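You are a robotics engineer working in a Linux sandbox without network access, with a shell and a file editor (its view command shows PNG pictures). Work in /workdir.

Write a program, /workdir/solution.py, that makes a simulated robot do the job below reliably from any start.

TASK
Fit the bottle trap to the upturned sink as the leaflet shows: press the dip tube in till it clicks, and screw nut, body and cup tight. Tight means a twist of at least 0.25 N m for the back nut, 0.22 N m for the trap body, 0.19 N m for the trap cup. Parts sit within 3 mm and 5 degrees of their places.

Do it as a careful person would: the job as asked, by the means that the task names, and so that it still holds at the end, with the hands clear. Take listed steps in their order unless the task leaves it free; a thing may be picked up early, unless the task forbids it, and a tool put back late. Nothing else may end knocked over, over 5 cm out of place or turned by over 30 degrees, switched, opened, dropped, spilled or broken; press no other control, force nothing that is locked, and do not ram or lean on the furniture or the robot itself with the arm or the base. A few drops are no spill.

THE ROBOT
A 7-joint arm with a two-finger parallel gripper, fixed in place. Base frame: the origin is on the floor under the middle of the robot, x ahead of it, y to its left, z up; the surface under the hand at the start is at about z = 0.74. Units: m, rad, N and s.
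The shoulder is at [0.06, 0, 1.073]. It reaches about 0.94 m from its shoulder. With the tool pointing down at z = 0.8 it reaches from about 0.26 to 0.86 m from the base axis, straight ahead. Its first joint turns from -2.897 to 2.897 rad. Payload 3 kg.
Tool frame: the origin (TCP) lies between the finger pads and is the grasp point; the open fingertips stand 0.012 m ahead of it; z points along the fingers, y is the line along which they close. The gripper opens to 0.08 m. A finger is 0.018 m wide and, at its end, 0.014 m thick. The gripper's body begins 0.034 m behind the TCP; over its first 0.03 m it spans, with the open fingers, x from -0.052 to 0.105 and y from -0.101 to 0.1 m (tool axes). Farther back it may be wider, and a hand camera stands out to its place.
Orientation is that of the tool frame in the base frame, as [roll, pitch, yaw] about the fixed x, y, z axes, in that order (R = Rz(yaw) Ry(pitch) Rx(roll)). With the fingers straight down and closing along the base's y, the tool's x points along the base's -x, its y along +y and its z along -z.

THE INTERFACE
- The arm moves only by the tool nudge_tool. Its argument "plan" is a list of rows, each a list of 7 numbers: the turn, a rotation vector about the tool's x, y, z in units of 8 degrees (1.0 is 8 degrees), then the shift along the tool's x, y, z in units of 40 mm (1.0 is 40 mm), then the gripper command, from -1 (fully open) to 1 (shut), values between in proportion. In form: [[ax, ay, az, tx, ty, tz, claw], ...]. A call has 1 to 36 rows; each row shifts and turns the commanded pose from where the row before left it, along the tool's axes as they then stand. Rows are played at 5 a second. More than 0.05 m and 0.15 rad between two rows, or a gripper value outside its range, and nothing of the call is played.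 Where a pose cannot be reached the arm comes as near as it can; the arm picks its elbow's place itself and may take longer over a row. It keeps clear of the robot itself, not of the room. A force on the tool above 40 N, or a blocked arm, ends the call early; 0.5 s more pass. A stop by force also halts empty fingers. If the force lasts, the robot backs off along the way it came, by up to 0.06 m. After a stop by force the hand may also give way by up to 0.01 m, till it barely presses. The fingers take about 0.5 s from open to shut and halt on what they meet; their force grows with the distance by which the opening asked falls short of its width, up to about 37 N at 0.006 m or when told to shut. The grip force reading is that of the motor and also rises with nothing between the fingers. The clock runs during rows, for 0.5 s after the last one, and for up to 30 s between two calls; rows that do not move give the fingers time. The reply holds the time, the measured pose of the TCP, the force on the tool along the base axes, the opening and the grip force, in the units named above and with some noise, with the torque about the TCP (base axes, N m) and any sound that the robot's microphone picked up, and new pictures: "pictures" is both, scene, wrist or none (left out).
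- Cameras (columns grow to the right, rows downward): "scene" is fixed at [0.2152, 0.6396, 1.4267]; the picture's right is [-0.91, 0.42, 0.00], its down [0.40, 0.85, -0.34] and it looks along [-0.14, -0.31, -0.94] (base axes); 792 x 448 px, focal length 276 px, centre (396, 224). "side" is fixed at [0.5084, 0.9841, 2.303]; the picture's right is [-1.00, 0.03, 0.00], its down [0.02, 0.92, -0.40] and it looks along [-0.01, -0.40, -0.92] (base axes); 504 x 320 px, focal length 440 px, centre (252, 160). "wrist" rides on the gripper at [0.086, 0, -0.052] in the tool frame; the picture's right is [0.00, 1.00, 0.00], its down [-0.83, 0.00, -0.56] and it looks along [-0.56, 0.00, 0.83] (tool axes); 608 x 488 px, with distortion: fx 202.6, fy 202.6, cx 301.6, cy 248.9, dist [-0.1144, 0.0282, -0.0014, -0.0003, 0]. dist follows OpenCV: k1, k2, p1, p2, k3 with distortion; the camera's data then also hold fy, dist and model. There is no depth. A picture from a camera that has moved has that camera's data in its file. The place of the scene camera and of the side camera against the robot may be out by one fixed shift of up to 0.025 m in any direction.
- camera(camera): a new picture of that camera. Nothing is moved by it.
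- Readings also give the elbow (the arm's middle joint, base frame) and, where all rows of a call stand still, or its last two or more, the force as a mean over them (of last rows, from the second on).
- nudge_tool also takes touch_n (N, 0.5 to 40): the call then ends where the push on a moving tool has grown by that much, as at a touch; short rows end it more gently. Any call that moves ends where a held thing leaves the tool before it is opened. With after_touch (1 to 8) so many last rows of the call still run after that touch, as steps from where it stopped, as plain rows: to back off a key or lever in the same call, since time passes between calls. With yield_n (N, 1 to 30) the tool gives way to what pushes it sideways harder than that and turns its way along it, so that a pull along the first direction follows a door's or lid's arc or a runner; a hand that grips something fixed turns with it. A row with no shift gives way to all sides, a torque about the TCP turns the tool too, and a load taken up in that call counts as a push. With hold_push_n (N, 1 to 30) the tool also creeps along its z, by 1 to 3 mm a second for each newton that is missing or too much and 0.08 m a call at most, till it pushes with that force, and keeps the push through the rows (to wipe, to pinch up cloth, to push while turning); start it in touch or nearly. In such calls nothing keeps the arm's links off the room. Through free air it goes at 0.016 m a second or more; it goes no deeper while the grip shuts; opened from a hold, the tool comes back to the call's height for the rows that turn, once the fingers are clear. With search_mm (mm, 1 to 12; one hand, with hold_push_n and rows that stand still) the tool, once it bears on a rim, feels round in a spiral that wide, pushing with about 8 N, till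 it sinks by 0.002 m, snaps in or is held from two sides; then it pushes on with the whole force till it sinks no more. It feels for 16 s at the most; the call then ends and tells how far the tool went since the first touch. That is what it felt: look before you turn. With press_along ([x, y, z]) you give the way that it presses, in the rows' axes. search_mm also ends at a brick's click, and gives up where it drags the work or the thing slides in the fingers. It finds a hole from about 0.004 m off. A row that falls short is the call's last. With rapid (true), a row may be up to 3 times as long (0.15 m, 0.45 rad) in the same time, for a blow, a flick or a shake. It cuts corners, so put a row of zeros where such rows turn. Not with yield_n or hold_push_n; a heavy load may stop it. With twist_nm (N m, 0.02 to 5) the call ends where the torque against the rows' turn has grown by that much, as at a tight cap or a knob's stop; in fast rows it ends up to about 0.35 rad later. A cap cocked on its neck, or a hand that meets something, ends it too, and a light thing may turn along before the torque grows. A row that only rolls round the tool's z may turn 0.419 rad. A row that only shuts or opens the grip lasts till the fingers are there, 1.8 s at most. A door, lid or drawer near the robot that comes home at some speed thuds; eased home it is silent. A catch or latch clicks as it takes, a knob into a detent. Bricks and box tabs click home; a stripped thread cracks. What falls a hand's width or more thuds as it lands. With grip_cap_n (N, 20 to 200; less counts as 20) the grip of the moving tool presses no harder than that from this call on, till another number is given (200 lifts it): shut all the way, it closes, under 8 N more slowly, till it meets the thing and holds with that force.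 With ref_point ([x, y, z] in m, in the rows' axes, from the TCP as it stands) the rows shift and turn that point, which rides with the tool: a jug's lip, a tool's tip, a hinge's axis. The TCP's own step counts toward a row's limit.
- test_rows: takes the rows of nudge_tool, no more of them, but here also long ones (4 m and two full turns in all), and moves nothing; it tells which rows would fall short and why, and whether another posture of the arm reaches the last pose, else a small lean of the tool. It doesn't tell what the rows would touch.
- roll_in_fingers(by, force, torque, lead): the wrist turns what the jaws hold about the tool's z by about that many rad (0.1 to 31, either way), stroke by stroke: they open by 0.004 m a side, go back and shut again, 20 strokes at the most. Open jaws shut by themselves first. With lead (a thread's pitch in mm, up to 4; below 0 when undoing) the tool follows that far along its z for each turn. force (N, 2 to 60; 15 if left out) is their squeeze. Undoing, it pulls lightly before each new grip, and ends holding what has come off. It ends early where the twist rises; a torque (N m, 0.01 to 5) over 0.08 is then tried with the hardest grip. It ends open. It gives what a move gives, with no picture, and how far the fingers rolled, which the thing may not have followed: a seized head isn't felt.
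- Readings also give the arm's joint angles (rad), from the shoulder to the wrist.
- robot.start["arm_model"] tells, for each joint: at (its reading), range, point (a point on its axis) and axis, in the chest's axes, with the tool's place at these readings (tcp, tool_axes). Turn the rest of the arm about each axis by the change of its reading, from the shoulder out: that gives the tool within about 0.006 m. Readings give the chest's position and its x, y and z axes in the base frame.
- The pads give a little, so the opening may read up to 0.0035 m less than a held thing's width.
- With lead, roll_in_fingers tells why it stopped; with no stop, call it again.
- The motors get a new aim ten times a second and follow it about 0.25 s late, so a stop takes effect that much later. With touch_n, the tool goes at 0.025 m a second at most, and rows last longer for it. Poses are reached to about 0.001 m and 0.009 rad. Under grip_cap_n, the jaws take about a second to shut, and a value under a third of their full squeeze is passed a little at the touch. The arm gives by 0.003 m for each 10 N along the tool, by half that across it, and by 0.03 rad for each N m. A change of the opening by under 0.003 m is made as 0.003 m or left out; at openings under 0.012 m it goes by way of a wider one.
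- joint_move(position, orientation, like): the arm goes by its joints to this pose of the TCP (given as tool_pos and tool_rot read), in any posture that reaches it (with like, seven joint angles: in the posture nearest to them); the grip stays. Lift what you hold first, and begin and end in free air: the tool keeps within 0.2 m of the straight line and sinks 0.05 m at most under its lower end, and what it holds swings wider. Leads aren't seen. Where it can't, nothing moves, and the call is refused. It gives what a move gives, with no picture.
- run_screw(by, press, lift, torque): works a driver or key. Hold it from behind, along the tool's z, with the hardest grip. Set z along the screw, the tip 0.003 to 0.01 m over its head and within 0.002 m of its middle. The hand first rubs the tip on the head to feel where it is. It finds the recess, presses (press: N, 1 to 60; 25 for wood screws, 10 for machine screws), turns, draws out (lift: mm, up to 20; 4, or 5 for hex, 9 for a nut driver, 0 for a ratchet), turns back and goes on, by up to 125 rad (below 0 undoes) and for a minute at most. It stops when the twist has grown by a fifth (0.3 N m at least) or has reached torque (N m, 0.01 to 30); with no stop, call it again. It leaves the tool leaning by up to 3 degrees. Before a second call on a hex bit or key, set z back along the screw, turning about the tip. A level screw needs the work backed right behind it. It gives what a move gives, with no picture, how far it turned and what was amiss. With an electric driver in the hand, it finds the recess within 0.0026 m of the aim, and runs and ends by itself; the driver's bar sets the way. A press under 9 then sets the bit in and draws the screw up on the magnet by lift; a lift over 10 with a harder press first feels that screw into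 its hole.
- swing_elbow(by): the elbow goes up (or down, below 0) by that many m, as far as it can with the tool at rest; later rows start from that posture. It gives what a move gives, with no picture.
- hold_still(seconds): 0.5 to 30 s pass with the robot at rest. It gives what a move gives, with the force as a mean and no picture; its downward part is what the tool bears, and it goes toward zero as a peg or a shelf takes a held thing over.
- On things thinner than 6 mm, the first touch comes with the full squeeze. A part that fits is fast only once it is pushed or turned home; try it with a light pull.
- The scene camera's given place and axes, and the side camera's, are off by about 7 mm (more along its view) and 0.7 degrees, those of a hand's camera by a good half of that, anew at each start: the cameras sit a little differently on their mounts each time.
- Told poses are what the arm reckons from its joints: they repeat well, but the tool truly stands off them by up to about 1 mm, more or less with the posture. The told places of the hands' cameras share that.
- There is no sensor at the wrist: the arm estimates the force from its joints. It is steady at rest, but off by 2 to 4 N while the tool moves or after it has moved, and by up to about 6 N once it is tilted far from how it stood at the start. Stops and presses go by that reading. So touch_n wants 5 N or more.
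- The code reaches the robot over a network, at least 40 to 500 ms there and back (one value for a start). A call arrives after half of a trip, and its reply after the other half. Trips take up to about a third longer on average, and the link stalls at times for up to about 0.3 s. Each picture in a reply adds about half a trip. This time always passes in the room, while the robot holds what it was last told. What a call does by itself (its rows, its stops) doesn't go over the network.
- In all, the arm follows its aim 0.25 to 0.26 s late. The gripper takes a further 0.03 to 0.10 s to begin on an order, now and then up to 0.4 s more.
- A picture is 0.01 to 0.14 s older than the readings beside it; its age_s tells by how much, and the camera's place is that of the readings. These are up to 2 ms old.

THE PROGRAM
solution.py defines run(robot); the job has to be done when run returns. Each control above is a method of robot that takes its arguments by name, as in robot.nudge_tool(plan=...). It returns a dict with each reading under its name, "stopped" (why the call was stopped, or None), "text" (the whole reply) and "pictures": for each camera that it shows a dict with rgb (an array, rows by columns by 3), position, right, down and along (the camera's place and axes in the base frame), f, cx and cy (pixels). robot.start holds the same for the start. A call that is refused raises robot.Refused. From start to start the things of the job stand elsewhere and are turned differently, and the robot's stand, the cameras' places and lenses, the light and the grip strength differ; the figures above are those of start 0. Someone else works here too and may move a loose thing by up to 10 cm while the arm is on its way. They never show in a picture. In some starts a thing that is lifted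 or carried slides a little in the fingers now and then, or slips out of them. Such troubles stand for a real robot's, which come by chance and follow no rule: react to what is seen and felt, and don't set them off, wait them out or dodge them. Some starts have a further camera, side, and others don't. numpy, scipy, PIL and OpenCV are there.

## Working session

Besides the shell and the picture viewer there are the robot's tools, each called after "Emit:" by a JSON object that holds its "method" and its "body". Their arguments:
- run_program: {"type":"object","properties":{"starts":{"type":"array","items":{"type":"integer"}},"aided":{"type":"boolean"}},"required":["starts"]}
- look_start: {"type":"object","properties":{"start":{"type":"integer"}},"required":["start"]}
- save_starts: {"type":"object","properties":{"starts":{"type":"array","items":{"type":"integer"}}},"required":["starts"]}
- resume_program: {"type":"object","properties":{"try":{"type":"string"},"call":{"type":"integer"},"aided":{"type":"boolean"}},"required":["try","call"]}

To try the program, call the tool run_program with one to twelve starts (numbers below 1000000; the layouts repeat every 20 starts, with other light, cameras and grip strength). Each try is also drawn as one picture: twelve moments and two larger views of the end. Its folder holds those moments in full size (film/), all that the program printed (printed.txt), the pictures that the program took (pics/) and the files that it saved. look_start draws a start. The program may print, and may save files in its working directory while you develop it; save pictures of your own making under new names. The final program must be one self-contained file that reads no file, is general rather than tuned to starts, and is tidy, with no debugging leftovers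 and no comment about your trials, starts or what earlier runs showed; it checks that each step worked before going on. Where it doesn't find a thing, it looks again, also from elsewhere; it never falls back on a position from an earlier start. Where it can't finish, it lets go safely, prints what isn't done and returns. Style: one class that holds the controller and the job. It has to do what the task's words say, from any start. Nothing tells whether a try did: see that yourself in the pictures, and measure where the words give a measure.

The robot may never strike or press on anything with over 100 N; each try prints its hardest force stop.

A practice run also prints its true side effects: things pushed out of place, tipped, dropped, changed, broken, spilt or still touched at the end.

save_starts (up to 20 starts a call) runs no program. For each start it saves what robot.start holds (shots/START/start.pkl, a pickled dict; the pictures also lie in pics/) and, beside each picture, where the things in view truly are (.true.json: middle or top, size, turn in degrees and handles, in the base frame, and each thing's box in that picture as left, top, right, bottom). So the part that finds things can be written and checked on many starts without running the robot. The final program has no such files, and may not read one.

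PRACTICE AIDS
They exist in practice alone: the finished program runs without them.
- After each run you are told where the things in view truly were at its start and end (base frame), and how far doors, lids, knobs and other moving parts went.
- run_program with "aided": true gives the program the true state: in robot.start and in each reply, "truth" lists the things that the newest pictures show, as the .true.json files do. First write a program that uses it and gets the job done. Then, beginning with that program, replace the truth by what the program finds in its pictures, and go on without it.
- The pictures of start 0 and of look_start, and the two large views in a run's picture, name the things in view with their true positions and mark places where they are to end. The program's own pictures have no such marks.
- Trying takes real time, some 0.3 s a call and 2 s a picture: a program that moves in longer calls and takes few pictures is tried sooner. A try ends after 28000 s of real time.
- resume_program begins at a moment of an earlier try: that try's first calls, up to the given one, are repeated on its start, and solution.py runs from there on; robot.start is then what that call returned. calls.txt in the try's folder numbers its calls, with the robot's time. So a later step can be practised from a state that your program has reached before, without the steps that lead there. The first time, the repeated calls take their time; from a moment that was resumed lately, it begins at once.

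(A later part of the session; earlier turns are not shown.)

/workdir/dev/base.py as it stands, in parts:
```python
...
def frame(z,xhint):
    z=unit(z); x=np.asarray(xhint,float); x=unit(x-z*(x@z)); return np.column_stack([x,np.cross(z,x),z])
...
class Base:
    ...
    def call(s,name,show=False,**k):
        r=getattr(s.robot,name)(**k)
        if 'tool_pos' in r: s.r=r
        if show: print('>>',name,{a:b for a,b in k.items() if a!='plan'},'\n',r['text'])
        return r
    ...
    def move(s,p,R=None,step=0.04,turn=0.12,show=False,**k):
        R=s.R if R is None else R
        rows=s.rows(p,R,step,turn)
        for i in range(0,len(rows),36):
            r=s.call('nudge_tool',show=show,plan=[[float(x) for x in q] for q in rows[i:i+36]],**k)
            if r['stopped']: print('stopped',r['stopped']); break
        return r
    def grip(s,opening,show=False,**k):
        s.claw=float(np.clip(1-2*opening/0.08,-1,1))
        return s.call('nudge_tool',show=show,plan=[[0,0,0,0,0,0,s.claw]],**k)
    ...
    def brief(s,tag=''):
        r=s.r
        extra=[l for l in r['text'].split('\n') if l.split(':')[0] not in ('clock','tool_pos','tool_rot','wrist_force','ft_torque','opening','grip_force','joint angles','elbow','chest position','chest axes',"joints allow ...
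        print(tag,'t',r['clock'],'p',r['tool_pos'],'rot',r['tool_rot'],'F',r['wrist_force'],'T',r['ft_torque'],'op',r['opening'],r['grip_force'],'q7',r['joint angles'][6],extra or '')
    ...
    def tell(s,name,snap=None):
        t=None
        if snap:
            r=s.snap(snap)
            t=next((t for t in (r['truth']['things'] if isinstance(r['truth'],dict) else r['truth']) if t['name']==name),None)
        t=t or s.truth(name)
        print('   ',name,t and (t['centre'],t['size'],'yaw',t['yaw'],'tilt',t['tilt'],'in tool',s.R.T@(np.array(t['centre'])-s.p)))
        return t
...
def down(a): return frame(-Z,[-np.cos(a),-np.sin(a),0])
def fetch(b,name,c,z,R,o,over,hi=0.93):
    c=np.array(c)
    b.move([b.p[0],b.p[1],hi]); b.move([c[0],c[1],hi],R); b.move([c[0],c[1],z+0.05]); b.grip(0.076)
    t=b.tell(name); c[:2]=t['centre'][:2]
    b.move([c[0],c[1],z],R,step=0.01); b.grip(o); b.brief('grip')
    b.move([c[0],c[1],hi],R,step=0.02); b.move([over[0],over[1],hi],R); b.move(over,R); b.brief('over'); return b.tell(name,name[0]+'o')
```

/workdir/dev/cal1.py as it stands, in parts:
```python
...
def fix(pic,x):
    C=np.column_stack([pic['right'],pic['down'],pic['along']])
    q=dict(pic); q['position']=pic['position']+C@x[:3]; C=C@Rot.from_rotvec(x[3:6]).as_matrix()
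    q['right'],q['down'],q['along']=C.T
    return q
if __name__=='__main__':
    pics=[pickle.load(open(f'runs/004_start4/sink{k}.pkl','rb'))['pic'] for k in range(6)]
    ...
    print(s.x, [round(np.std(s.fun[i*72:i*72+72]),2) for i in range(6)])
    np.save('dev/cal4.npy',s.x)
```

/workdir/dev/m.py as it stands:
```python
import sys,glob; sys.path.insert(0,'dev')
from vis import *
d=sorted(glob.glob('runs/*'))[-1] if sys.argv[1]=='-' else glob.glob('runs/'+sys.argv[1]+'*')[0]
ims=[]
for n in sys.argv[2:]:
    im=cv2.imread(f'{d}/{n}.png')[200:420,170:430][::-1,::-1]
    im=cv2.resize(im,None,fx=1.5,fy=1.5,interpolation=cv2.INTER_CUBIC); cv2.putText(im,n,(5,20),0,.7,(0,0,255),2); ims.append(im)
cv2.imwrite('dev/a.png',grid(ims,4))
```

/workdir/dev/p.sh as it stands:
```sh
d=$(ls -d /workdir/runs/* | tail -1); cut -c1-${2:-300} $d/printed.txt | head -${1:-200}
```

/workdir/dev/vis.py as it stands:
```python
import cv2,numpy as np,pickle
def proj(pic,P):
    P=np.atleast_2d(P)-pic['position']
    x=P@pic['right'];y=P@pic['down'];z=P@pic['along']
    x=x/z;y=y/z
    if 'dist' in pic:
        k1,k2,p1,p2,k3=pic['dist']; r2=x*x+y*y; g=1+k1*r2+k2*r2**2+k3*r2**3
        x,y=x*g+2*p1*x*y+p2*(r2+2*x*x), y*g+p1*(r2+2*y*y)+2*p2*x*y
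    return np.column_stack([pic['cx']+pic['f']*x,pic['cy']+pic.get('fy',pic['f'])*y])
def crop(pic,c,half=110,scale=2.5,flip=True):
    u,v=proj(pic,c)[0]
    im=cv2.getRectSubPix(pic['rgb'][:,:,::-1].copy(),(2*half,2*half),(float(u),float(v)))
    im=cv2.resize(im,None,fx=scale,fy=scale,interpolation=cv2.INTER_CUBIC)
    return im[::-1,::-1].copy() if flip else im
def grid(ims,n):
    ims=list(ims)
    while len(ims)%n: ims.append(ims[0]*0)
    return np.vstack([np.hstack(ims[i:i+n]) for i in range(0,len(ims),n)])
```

```bash
cd /workdir; sh dev/p.sh 32 150
```

```text
0 [0.4398, 0.2266, 0.8499] [-0.5, 4.4, 2.7] [0.17, -0.03, -0.08] 0.055 None
1 [0.4404, 0.2261, 0.8556] [-3.4, 0.8, 0.5] [0.01, 0.09, -0.05] 0.055 None
2 [0.4409, 0.2261, 0.8549] [0.3, 1.1, 3.7] [-0.05, 0.14, -0.01] 0.055 None
3 [0.4417, 0.2261, 0.8546] [-1.0, 0.2, 1.3] [0.11, 0.03, -0.09] 0.055 None
4 [0.4414, 0.2263, 0.8535] [3.3, -1.0, 3.4] [0.09, 0.13, 0.03] 0.055 None
5 [0.4413, 0.2262, 0.8536] [3.8, -0.1, 1.9] [-0.04, 0.16, -0.09] 0.055 None
6 [0.4411, 0.2262, 0.852] [3.0, -0.4, 0.5] [0.15, 0.01, 0.07] 0.055 None
7 [0.4411, 0.2262, 0.852] [-1.1, 0.2, 3.4] [0.08, -0.05, -0.03] 0.055 None
8 [0.4408, 0.2265, 0.8508] [0.4, -0.1, 0.7] [-0.08, 0.25, -0.02] 0.055 None
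    back nut ([0.44, 0.226, 0.845], [0.056, 0.059, 0.014], 'yaw', 176.0, 'tilt', 0, 'in tool', array([ 0.0004, -0.0009,  0.0058]))
    upturned steel sink ([0.44, 0.226, 0.807], [0.26, 0.26, 0.134], 'yaw', -72.0, 'tilt', 0, 'in tool', array([ 0.0004, -0.0009,  0.0438]))
press t 210.7 p [0.4406, 0.2265, 0.8504] rot [3.14, -0.004, -1.6] F [-2.5, -1.0, 8.1] T [-0.06, 0.19, -0.12] op 0.055 27.2 q7 -0.967 ['mean force: [-2
0 0 0.8504 -1.707 [-3.1, -0.7, 11.7] -0.08 0.055   
0 1 0.8503 -1.813 [-1.8, -2.5, 8.9] -0.01 0.055   
0 2 0.8503 -1.914 [-2.4, -1.2, 11.0] -0.01 0.055   
0 3 0.85 -2.018 [-3.8, -0.7, 11.5] -0.04 0.055   
0 4 0.85 -2.124 [-2.7, -1.3, 8.3] -0.17 0.055   
0 5 0.8499 -2.227 [-3.6, -0.9, 9.7] -0.04 0.055   
0 6 0.8499 -2.335 [-3.5, -1.2, 11.5] -0.08 0.055   
0 7 0.8498 -2.438 [-3.5, -1.7, 11.1] 0.0 0.055   
0 8 0.8497 -2.545 [-4.1, -0.4, 10.3] -0.04 0.055   
0 9 0.8496 -2.65 [-2.7, -0.6, 9.4] -0.08 0.055   
0 10 0.8495 -2.754 [-2.4, -1.4, 8.4] -0.1 0.055   
0 11 0.8495 -2.859 [-3.5, -0.6, 11.5] 0.01 0.055   
0 12 0.8493 -2.962 [-3.9, -2.5, 11.0] -0.02 0.055   
0 13 0.8493 -3.066 [-3.9, -1.7, 10.7] 0.07 0.055   
0 14 0.8492 3.115 [-4.1, -0.8, 9.6] 0.04 0.055   
0 15 0.8492 3.005 [-3.4, -2.2, 10.2] 0.1 0.055   
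0 16 0.8492 2.904 [-2.8, -1.9, 7.7] 0.04 0.055   
0 17 0.8491 2.796 [-4.3, -2.1, 10.4] -0.03 0.055   
0 18 0.8491 2.691 [-3.0, -2.2, 8.6] 0.0 0.055   
0 19 0.8491 2.592 [-3.2, -1.2, 11.4] 0.05 0.055   
```

```bash
cd /workdir; cat > dev/rect.py <<'EOF'
# rectified views of solids of revolution: x = position along the axis, y = radius of the tangent (limb) point
import sys; sys.path.insert(0,'dev')
from cal1 import *
X=np.load('dev/cal4.npy')
def load(n): return fix(pickle.load(open(f'runs/004_start4/{n}.pkl','rb'))['pic'],X)
def limb(pic,o,ax,z0,z1,rmax,sc=7000):
    ax=ax/np.linalg.norm(ax); v=pic['position']-o; v=v-ax*(v@ax); d=np.linalg.norm(v); e1=v/d; e2=np.cross(ax,e1)
    z,r=np.meshgrid(np.arange(z0,z1,1/sc),np.arange(-rmax,rmax,1/sc))
    c=np.abs(r)/d; s=np.sqrt(1-c*c)
    P=o+z[...,None]*ax+(np.abs(r)*c)[...,None]*e1+(r*s)[...,None]*e2
    uv=proj(pic,P.reshape(-1,3)).reshape(*z.shape,2).astype(np.float32)
    im=cv2.remap(pic['rgb'][:,:,::-1].copy(),uv[...,0],uv[...,1],cv2.INTER_CUBIC)
    im=np.clip(im.astype(float)*1.4,0,255).astype(np.uint8)
    for k in range(int(np.ceil(z0*100)),int(z1*100)+1):
        x=int((k/100-z0)*sc); im[::6,min(x,im.shape[1]-1)]=(0,0,255); cv2.putText(im,str(k*10),(x+2,12),0,.45,(0,255,255),1)
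    for k in range(-int(rmax*100),int(rmax*100)+1):
        y=int((k/100+rmax)*sc); im[min(y,im.shape[0]-1),::6]=(0,0,255); cv2.putText(im,str(k*10),(2,y-2),0,.45,(0,255,255),1)
    return im
if __name__=='__main__':
    yaw=np.radians(-10); xb=np.array([np.cos(yaw)*0.966,np.sin(yaw)*0.966,-0.26]); ax=np.array([np.sin(yaw),-np.cos(yaw),0.015])
    o=np.array([0.501,0.156,0.777])-0.0135*xb-0.048*ax
    ims=[limb(load(n),o,ax,-0.01,0.105,0.036) for n in ('body0','body1','body5','tube5')]
    cv2.imwrite('dev/a.png',grid(ims,2))
    ims=[limb(load(n),o+0.055*ax,xb,0.0,0.07,0.03) for n in ('body0','body3','body4')]
    ims+=[limb(load(n),np.array([0.692,0.185,0.752]),np.array([0,0,1.]),-0.01,0.06,0.03) for n in ('cup1','cup2','tube2')]
    cv2.imwrite('dev/b.png',grid(ims,3))
EOF
python3 dev/rect.py
```

```text
(no output)
```

View /workdir/dev/a.png

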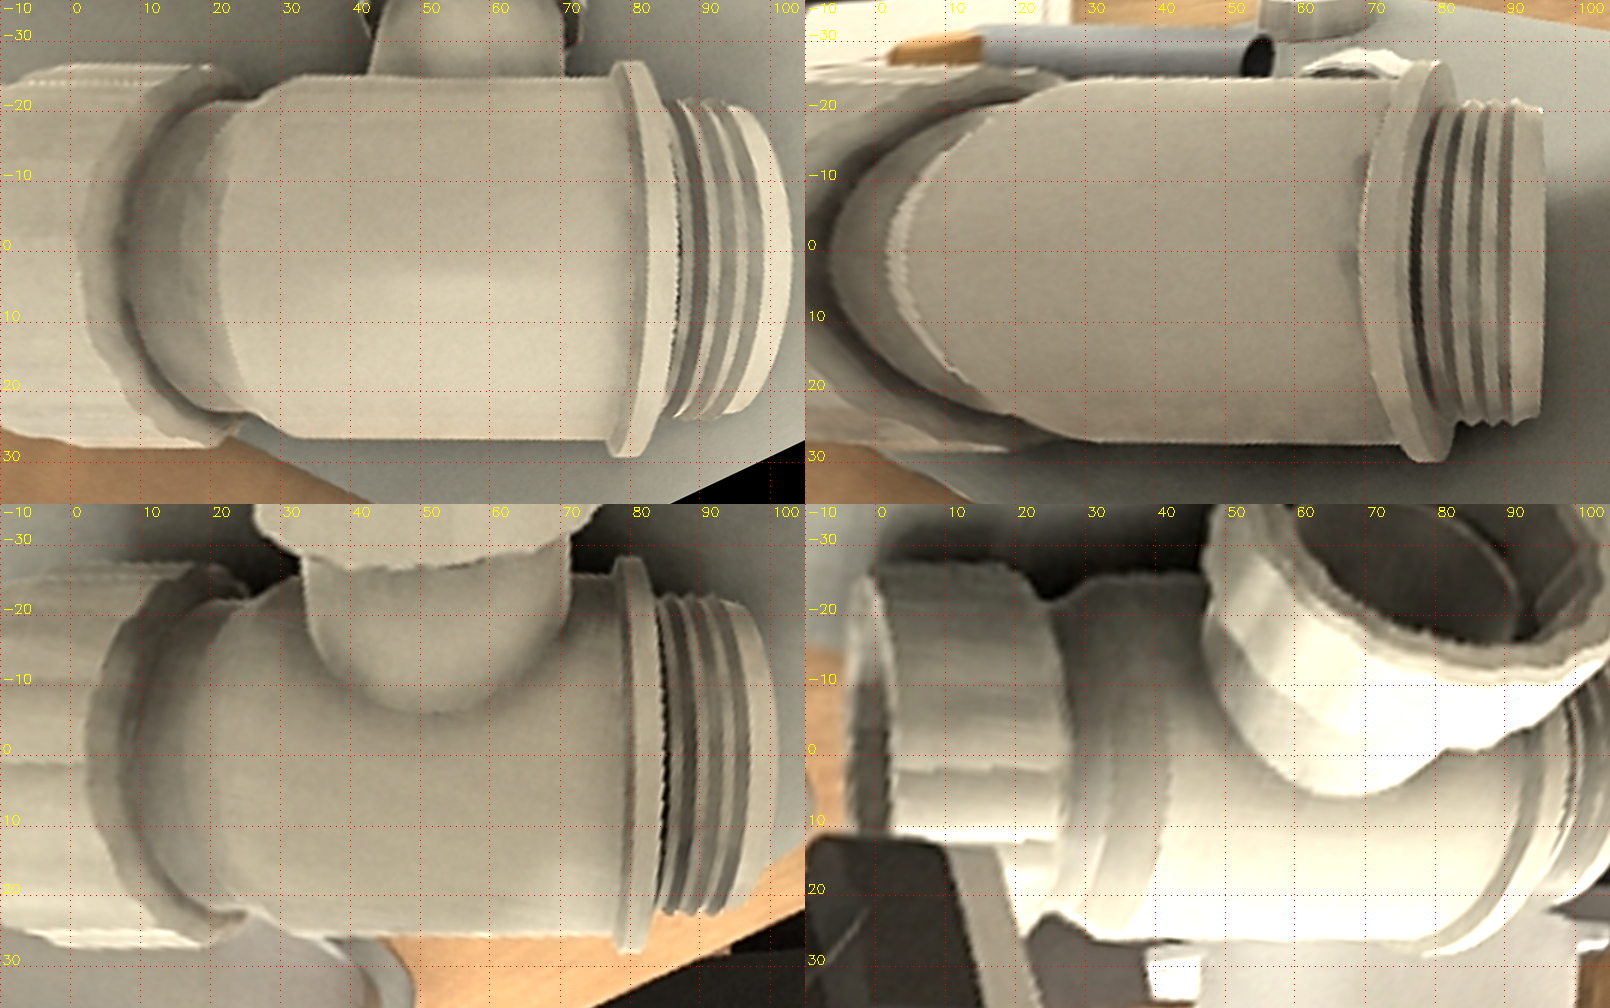

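View /workdir/dev/b.png

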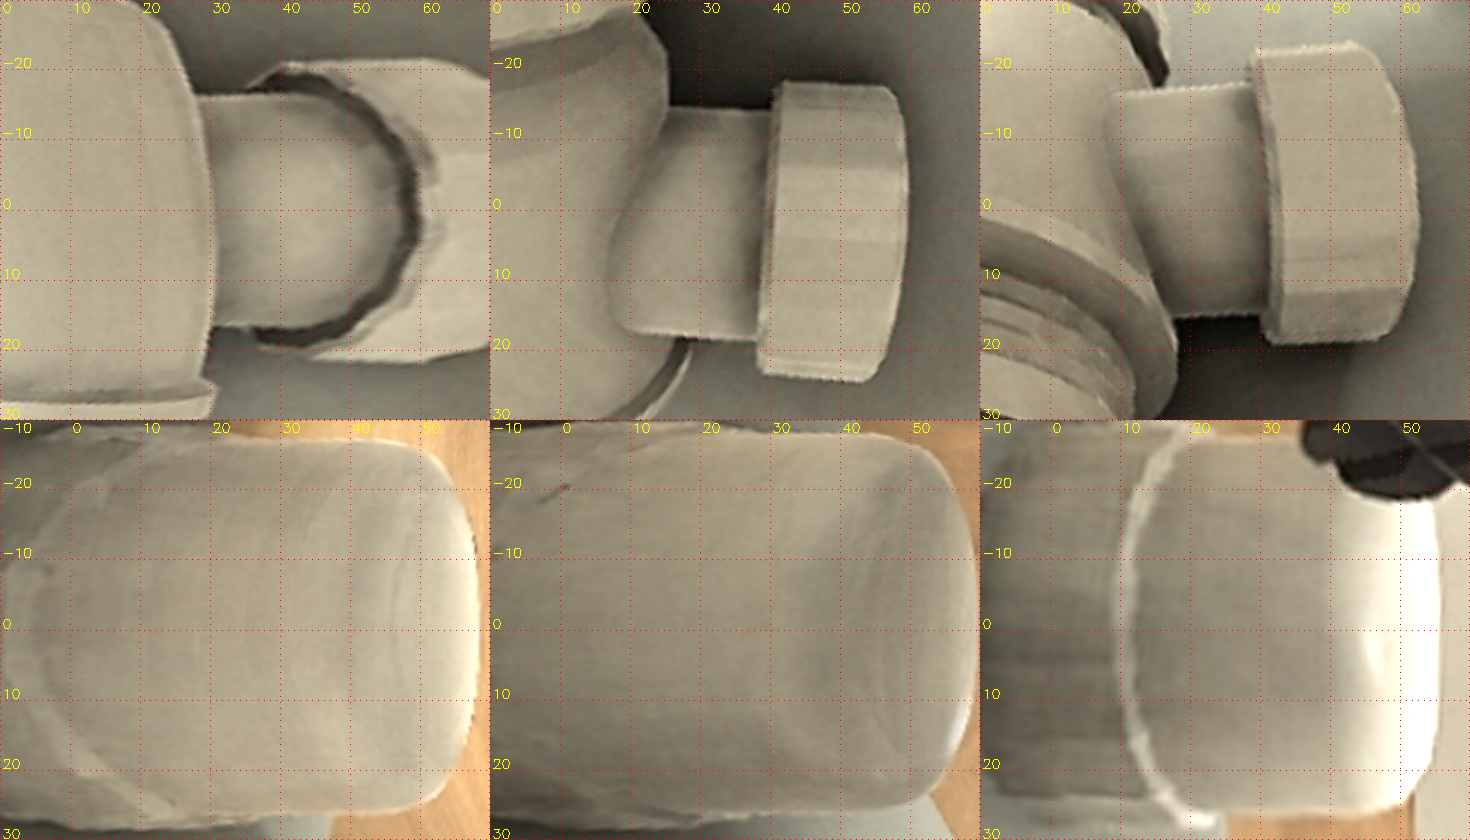

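```bash
cd /workdir; cat > dev/kin.py <<'EOF'
class Kin:
    def __init__(s,start):
        m=start['arm_model']; chest=np.array(start['chest position'])
        s.at=np.array(m['at']); s.lo,s.hi=np.array(m['range']).T
        s.pt=np.array(m['point'])+chest; a=np.array(m['axis']); s.ax=a/np.linalg.norm(a,axis=1)[:,None]
        s.p0=np.array(m['tcp'])+chest; s.R0=Rot.from_matrix(np.array(m['tool_axes']).T).as_matrix()
        s.K=np.array([np.cross(np.eye(3),a) for a in s.ax])
    def fk(s,q):
        q=np.atleast_2d(q); n=len(q); R=np.tile(np.eye(3),(n,1,1)); t=np.zeros((n,3)); P=[];A=[]
        for i in range(7):
            P.append(R@s.pt[i]+t); A.append(R@s.ax[i])
            d=(q[:,i]-s.at[i])[:,None,None]
            R=R@(np.eye(3)+np.sin(d)*s.K[i]+(1-np.cos(d))*(s.K[i]@s.K[i])); t=P[-1]-R@s.pt[i]
        return R@s.p0+t,R@s.R0,np.stack(P,1),np.stack(A,1)
    def ik(s,p,R,q,n=40,margin=0.08):
        q=np.array(np.atleast_2d(q),float)
        for it in range(n):
            tp,tR,P,A=s.fk(q)
            e=np.hstack([p-tp,0.3*Rot.from_matrix(R@tR.transpose(0,2,1)).as_rotvec()])
            J=np.concatenate([np.cross(A,tp[:,None]-P),0.3*A],2).transpose(0,2,1)
            dq=(J.transpose(0,2,1)@np.linalg.solve(J@J.transpose(0,2,1)+4e-4*np.eye(6),e[...,None]))[...,0]
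            dq*=np.minimum(1,0.4/np.maximum(1e-9,np.abs(dq).max(1)))[:,None]
            q=np.clip(q+dq,s.lo+margin,s.hi-margin)
        return q,np.linalg.norm(e,axis=1)
    def best(s,p,R):
        az=np.arctan2(p[1],p[0]-0.06)
        seeds=np.array([[az-0.6*q3,0.5,q3,1.9,q5,0.7,q7] for q3 in (-0.6,0,0.6) for q5 in (-1.2,0,1.2) for q7 in (-2.8,-0.8,1.2)])
        q,e=s.ik(p,R,seeds)
        c=(((q-(s.lo+s.hi)/2)/((s.hi-s.lo)/2))**6).sum(1)+0.3*q[:,2]**2+1000*e
        i=np.argmin(c); return q[i],e[i]
def jmove(b,k,p,R):
    q,e=k.best(np.array(p),R); print('ik',q,round(e,4))
    b.call('joint_move',position=[float(x) for x in p],orientation=[float(x) for x in Rot.from_matrix(R).as_euler('xyz')],like=[float(x) for x in q])
    print('got',b.r['joint angles'])
EOF
tail -3 runs/012_start13/calls.txt
cat > dev/e11.py <<'EOF'
def run(robot):
    b=Base(robot); k=Kin(robot.start)
    b.move(b.p+[0,0,0.04]); t=b.tell('upturned steel sink'); sink=np.array(t['centre']); sink[2]=0.874
    name='stepped gasket'; R=down(np.radians(50))
    t=fetch(b,name,[0.155,0.464,0.757],0.7665,R,0.03,sink+[0,0,0.025])
    b.move(sink+[0,0,0.006],R,step=0.001,touch_n=5); b.brief('on'); b.tell(name,'g1')
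    b.grip(0.05); b.move(sink+[0,0,0.04],R); b.tell(name,'g2')
    b.move(sink+[0,0,0.12],R); b.grip(0.062)
    name='trap body'
    yaw=np.radians(-141); xb=np.array([np.cos(yaw)*0.966,np.sin(yaw)*0.966,-0.26]); ax=np.array([np.sin(yaw),-np.cos(yaw),0.0])
    o=np.array([0.7,0.087,0.777])-0.0135*xb-0.048*ax
    phi=np.radians(60); zt=-np.cos(phi)*ax-np.sin(phi)*Z
    R=frame(zt,Z); g=o+ax*0.098+Z*0.001
    jmove(b,k,g-zt*0.06+Z*0.12,R); b.move(g-zt*0.06,R); b.tell(name,'b0'); b.move(g,R,step=0.005); b.brief('at'); b.tell(name,'b1')
    b.grip(0); b.brief('grip'); b.tell(name,'b2')
    b.move(g+Z*0.15,R,step=0.02); b.brief('up'); b.tell(name,'b3')
    # stand it
    M=frame(ax,-Z); spot=np.array([0.70,0.087,0.752])
    best=None
    for a in np.radians(np.arange(0,360,30)):
        N=frame(Z,[np.cos(a),np.sin(a),0])@M.T; p=spot+N@(g-o); q,e=k.best(p,N@R)
        c=(((q-(k.lo+k.hi)/2)/((k.hi-k.lo)/2))**6).sum()+1000*e
        print(round(np.degrees(a)),q,round(c,2))
        if best is None or c<best[0]: best=(c,p,N@R)
    _,p,R=best
    jmove(b,k,p+Z*0.08,R); b.move(p+Z*0.01,R); b.tell(name,'b4')
    b.move(p-Z*0.005,R,step=0.001,touch_n=5); b.brief('stand'); b.tell(name,'b5')
    b.grip(0.065); b.move(b.p-R[:,2]*0.04,R,step=0.02); b.tell(name,'b6'); b.move(b.p+Z*0.08,R)
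EOF
cat dev/base.py dev/kin.py dev/e11.py > solution.py; python3 - <<'EOF'
import pickle
exec(open('/workdir/dev/base.py').read()); exec(open('/workdir/dev/kin.py').read())
d=pickle.load(open('/workdir/shots/13/start.pkl','rb')); k=Kin(d)
print(k.fk([1.098, 0.143, -0.538, 2.588, 0.157, 0.44, -0.124])[0], Rot.from_matrix(k.fk([1.098, 0.143, -0.538, 2.588, 0.157, 0.44, -0.124])[1]).as_euler('xyz'),'told [0.4411, 0.2244, 0.8546] [-3.135, -0.005, -2.595]')
EOF
```

```text
191 269.4 s nudge_tool
192 270.4 s nudge_tool
193 270.4 s camera
[[0.4414 0.2241 0.8546]] [[-3.135  -0.0045 -2.5957]] told [0.4411, 0.2244, 0.8546] [-3.135, -0.005, -2.595]
```

Emit:
{"method": "resume_program", "body": {"try": "012_start13", "call": 193, "aided": true}}

```text
start 13: the program ran to its end; ended at 315 s after 38 calls; force stops 0; side effects: none; picture: runs/013_start13/film.png
truly, at the start (base frame, m): upturned steel sink middle [0.441, 0.226, 0.807], turned -72.0 degrees; rubber seal middle [0.265, 0.466, 0.762], turned -38.0 degrees; plastic washer middle [0.179, 0.534, 0.762], turned -38.0 degrees; stepped gasket middle [0.155, 0.464, 0.757], turned 29.0 degrees; back nut middle [0.346, 0.503, 0.759], turned 29.0 degrees; trap body middle [0.7, 0.087, 0.777], turned -141.0 degrees; dip tube middle [0.61, 0.051, 0.765], turned -96.0 degrees; trap cup middle [0.855, 0.025, 0.778], turned -68.0 degrees; parts board middle [0.213, 0.488, 0.75], turned -38.0 degrees
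truly, at the end (base frame, m): upturned steel sink middle [0.429, 0.227, 0.807], turned -76.0 degrees; rubber seal middle [0.429, 0.227, 0.83], turned -54.0 degrees; plastic washer middle [0.428, 0.227, 0.835], turned -83.0 degrees; stepped gasket middle [0.428, 0.228, 0.878], turned 32.0 degrees; back nut middle [0.429, 0.227, 0.844], turned 1.0 degrees; trap body middle [0.687, 0.09, 0.8], turned 170.0 degrees; dip tube middle [0.61, 0.046, 0.764], turned -96.0 degrees; trap cup middle [0.855, 0.025, 0.778], turned -68.0 degrees; parts board middle [0.704, 0.039, 0.761], turned -45.0 degrees
0.8, -0.3] T [-0.15, 0.14, 0.1] op 0.0624 0.1 q7 -1.134 
    trap body ([0.7, 0.087, 0.777], [0.084, 0.057, 0.096], 'yaw', -141.0, 'tilt', 89, 'in tool', array([0.0409, 0.0133, 0.0284]))
grip t 301.6 p [0.6792, 0.1339, 0.7809] rot [3.14, -0.524, -0.883] F [0.6, 0.2, 0.4] T [-0.07, 0.24, 0.06] op 0.0451 26.8 q7 -1.138 ['mean force: [0.4, 0.37, 0.26]']
    trap body ([0.7, 0.087, 0.777], [0.084, 0.057, 0.096], 'yaw', -141.0, 'tilt', 89, 'in tool', array([0.0409, 0.0137, 0.0281]))
up t 303.9 p [0.6784, 0.1336, 0.9317] rot [-3.14, -0.522, -0.894] F [-0.3, -0.1, -0.9] T [-0.02, 0.08, 0.01] op 0.0451 27.1 q7 -1.375 
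    trap body ([0.699, 0.086, 0.928], [0.084, 0.057, 0.096], 'yaw', -141.0, 'tilt', 89, 'in tool', array([0.0415, 0.0138, 0.0281]))
0 [-0.9776  1.0386  1.0904  2.1345 -2.7479  0.7738  1.9969] 1.68
30 [ 0.2146  0.5262 -0.1225  2.0683  2.4137  0.6068 -2.6703] 0.45
60 [-0.06    0.5828  0.0413  1.987   1.6609  0.8517 -2.4725] 0.08
90 [-0.1658  0.7397  0.0746  1.7085  1.1037  1.2074 -2.3864] 0.04
120 [-0.1683  0.999   0.1003  1.2209  0.7118  1.6468 -2.4029] 0.07
150 [-0.2732  1.3207  0.5991  0.7298  0.0168  2.0333 -2.4243] 23.01
180 [ 0.0284  1.2077  0.154   0.763  -0.0043  2.1644 -2.9686] 57.04
210 [ 0.402   1.2202 -0.3554  0.7968 -0.0378  2.089  -3.5677] 45.23
240 [ 0.8227  1.6392 -1.4245  0.7956  0.5976  1.9513  1.9969] 3.73
270 [ 1.1317  1.2388 -1.0288  1.5421 -0.0041  1.1578  1.9281] 0.87
300 [ 1.3678  1.2701 -1.1453  1.9728  0.0503  0.4719  1.6556] 0.57
330 [ 1.2318  1.1731 -0.8642  2.0416  1.1603 -0.2748  0.2478] 0.46
ik [-0.168   0.587   0.0686  1.7514  1.0796  1.266  -2.2881] 0.0
got [-0.195, 0.586, 0.103, 1.756, 1.063, 1.25, -2.285]
    trap body ([0.686, 0.09, 0.81], [0.084, 0.057, 0.096], 'yaw', 170.0, 'tilt', 1, 'in tool', array([0.0414, 0.0139, 0.0274]))
stopped stopped in row 14: the force on the tool changed by as much as was asked; the commanded pose now lies on the row's line, as far along as the tool got
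stand t 311.9 p [0.6999, 0.0863, 0.8501] rot [-3.138, 1.044, -1.571] F [0.2, 1.0, 5.0] T [-0.27, 0.2, 0.03] op 0.0451 27.7 q7 -2.381 ["stopped in row 14: the force on the tool changed by as much as was asked; the commanded pose now lies on the row's line, as far along as the tool got"]
    trap body ([0.687, 0.089, 0.8], [0.084, 0.057, 0.096], 'yaw', 170.0, 'tilt', 0, 'in tool', array([0.042 , 0.013 , 0.0275]))
    trap body ([0.687, 0.09, 0.8], [0.084, 0.057, 0.096], 'yaw', 170.0, 'tilt', 0, 'in tool', array([0.0412, 0.013 , 0.0692]))
```

```bash
cd /workdir; sh dev/p.sh 24 250;  python3 dev/m.py - so g1 g2 b0 b1 b2 b3 b4 b5 b6
```

```text
    upturned steel sink ([0.429, 0.227, 0.807], [0.26, 0.26, 0.134], 'yaw', -76.0, 'tilt', 0, 'in tool', array([0.0104, 0.0002, 0.1218]))
    stepped gasket ([0.155, 0.464, 0.757], [0.04, 0.04, 0.011], 'yaw', 29.0, 'tilt', 0, 'in tool', array([0.0003, 0.0001, 0.0597]))
grip t 280.3 p [0.1553, 0.4639, 0.7664] rot [3.141, -0.002, -2.267] F [-0.6, 0.4, 1.8] T [-0.11, -0.03, 0.0] op 0.0307 2.6 q7 0.73 ['mean force: [-0.81, 0.15, 1.58]']
over t 285.9 p [0.4286, 0.2278, 0.899] rot [3.141, -0.005, -2.274] F [-0.7, -0.1, 1.5] T [0.04, 0.03, 0.01] op 0.0304 1.5 q7 -0.311 
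    stepped gasket ([0.428, 0.228, 0.887], [0.04, 0.04, 0.011], 'yaw', 31.0, 'tilt', 0, 'in tool', array([0.0002, 0.0006, 0.012 ]))
stopped stopped in row 16: the force on the tool changed by as much as was asked; the commanded pose now lies on the row's line, as far along as the tool got
on t 289.8 p [0.4285, 0.2279, 0.8867] rot [3.141, -0.005, -2.265] F [-2.4, 0.7, 2.0] T [-0.14, -0.05, 0.16] op 0.0307 1.6 q7 -0.319 ["stopped in row 16: the force on the tool changed by as much as was asked; the commanded pose now lies on the row's l
    stepped gasket ([0.428, 0.228, 0.878], [0.04, 0.04, 0.011], 'yaw', 32.0, 'tilt', 0, 'in tool', array([0.0002, 0.0004, 0.0087]))
    stepped gasket ([0.428, 0.228, 0.878], [0.04, 0.04, 0.011], 'yaw', 32.0, 'tilt', 0, 'in tool', array([-0.0007,  0.002 ,  0.0361]))
ik [ 0.3441  0.3063  0.001   2.0331 -0.749   0.7665 -1.3637] 0.0
got [0.363, 0.309, -0.019, 2.03, -0.74, 0.766, -1.37]
    trap body ([0.7, 0.087, 0.777], [0.084, 0.057, 0.096], 'yaw', -141.0, 'tilt', 89, 'in tool', array([0.0407, 0.0134, 0.0898]))
at t 300.1 p [0.6792, 0.134, 0.7811] rot [3.142, -0.525, -0.892] F [-0.1, 0.8, -0.3] T [-0.15, 0.14, 0.1] op 0.0624 0.1 q7 -1.134 
    trap body ([0.7, 0.087, 0.777], [0.084, 0.057, 0.096], 'yaw', -141.0, 'tilt', 89, 'in tool', array([0.0409, 0.0133, 0.0284]))
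grip t 301.6 p [0.6792, 0.1339, 0.7809] rot [3.14, -0.524, -0.883] F [0.6, 0.2, 0.4] T [-0.07, 0.24, 0.06] op 0.0451 26.8 q7 -1.138 ['mean force: [0.4, 0.37, 0.26]']
    trap body ([0.7, 0.087, 0.777], [0.084, 0.057, 0.096], 'yaw', -141.0, 'tilt', 89, 'in tool', array([0.0409, 0.0137, 0.0281]))
up t 303.9 p [0.6784, 0.1336, 0.9317] rot [-3.14, -0.522, -0.894] F [-0.3, -0.1, -0.9] T [-0.02, 0.08, 0.01] op 0.0451 27.1 q7 -1.375 
    trap body ([0.699, 0.086, 0.928], [0.084, 0.057, 0.096], 'yaw', -141.0, 'tilt', 89, 'in tool', array([0.0415, 0.0138, 0.0281]))
0 [-0.9776  1.0386  1.0904  2.1345 -2.7479  0.7738  1.9969] 1.68
30 [ 0.2146  0.5262 -0.1225  2.0683  2.4137  0.6068 -2.6703] 0.45
60 [-0.06    0.5828  0.0413  1.987   1.6609  0.8517 -2.4725] 0.08
90 [-0.1658  0.7397  0.0746  1.7085  1.1037  1.2074 -2.3864] 0.04
120 [-0.1683  0.999   0.1003  1.2209  0.7118  1.6468 -2.4029] 0.07
150 [-0.2732  1.3207  0.5991  0.7298  0.0168  2.0333 -2.4243] 23.01
```

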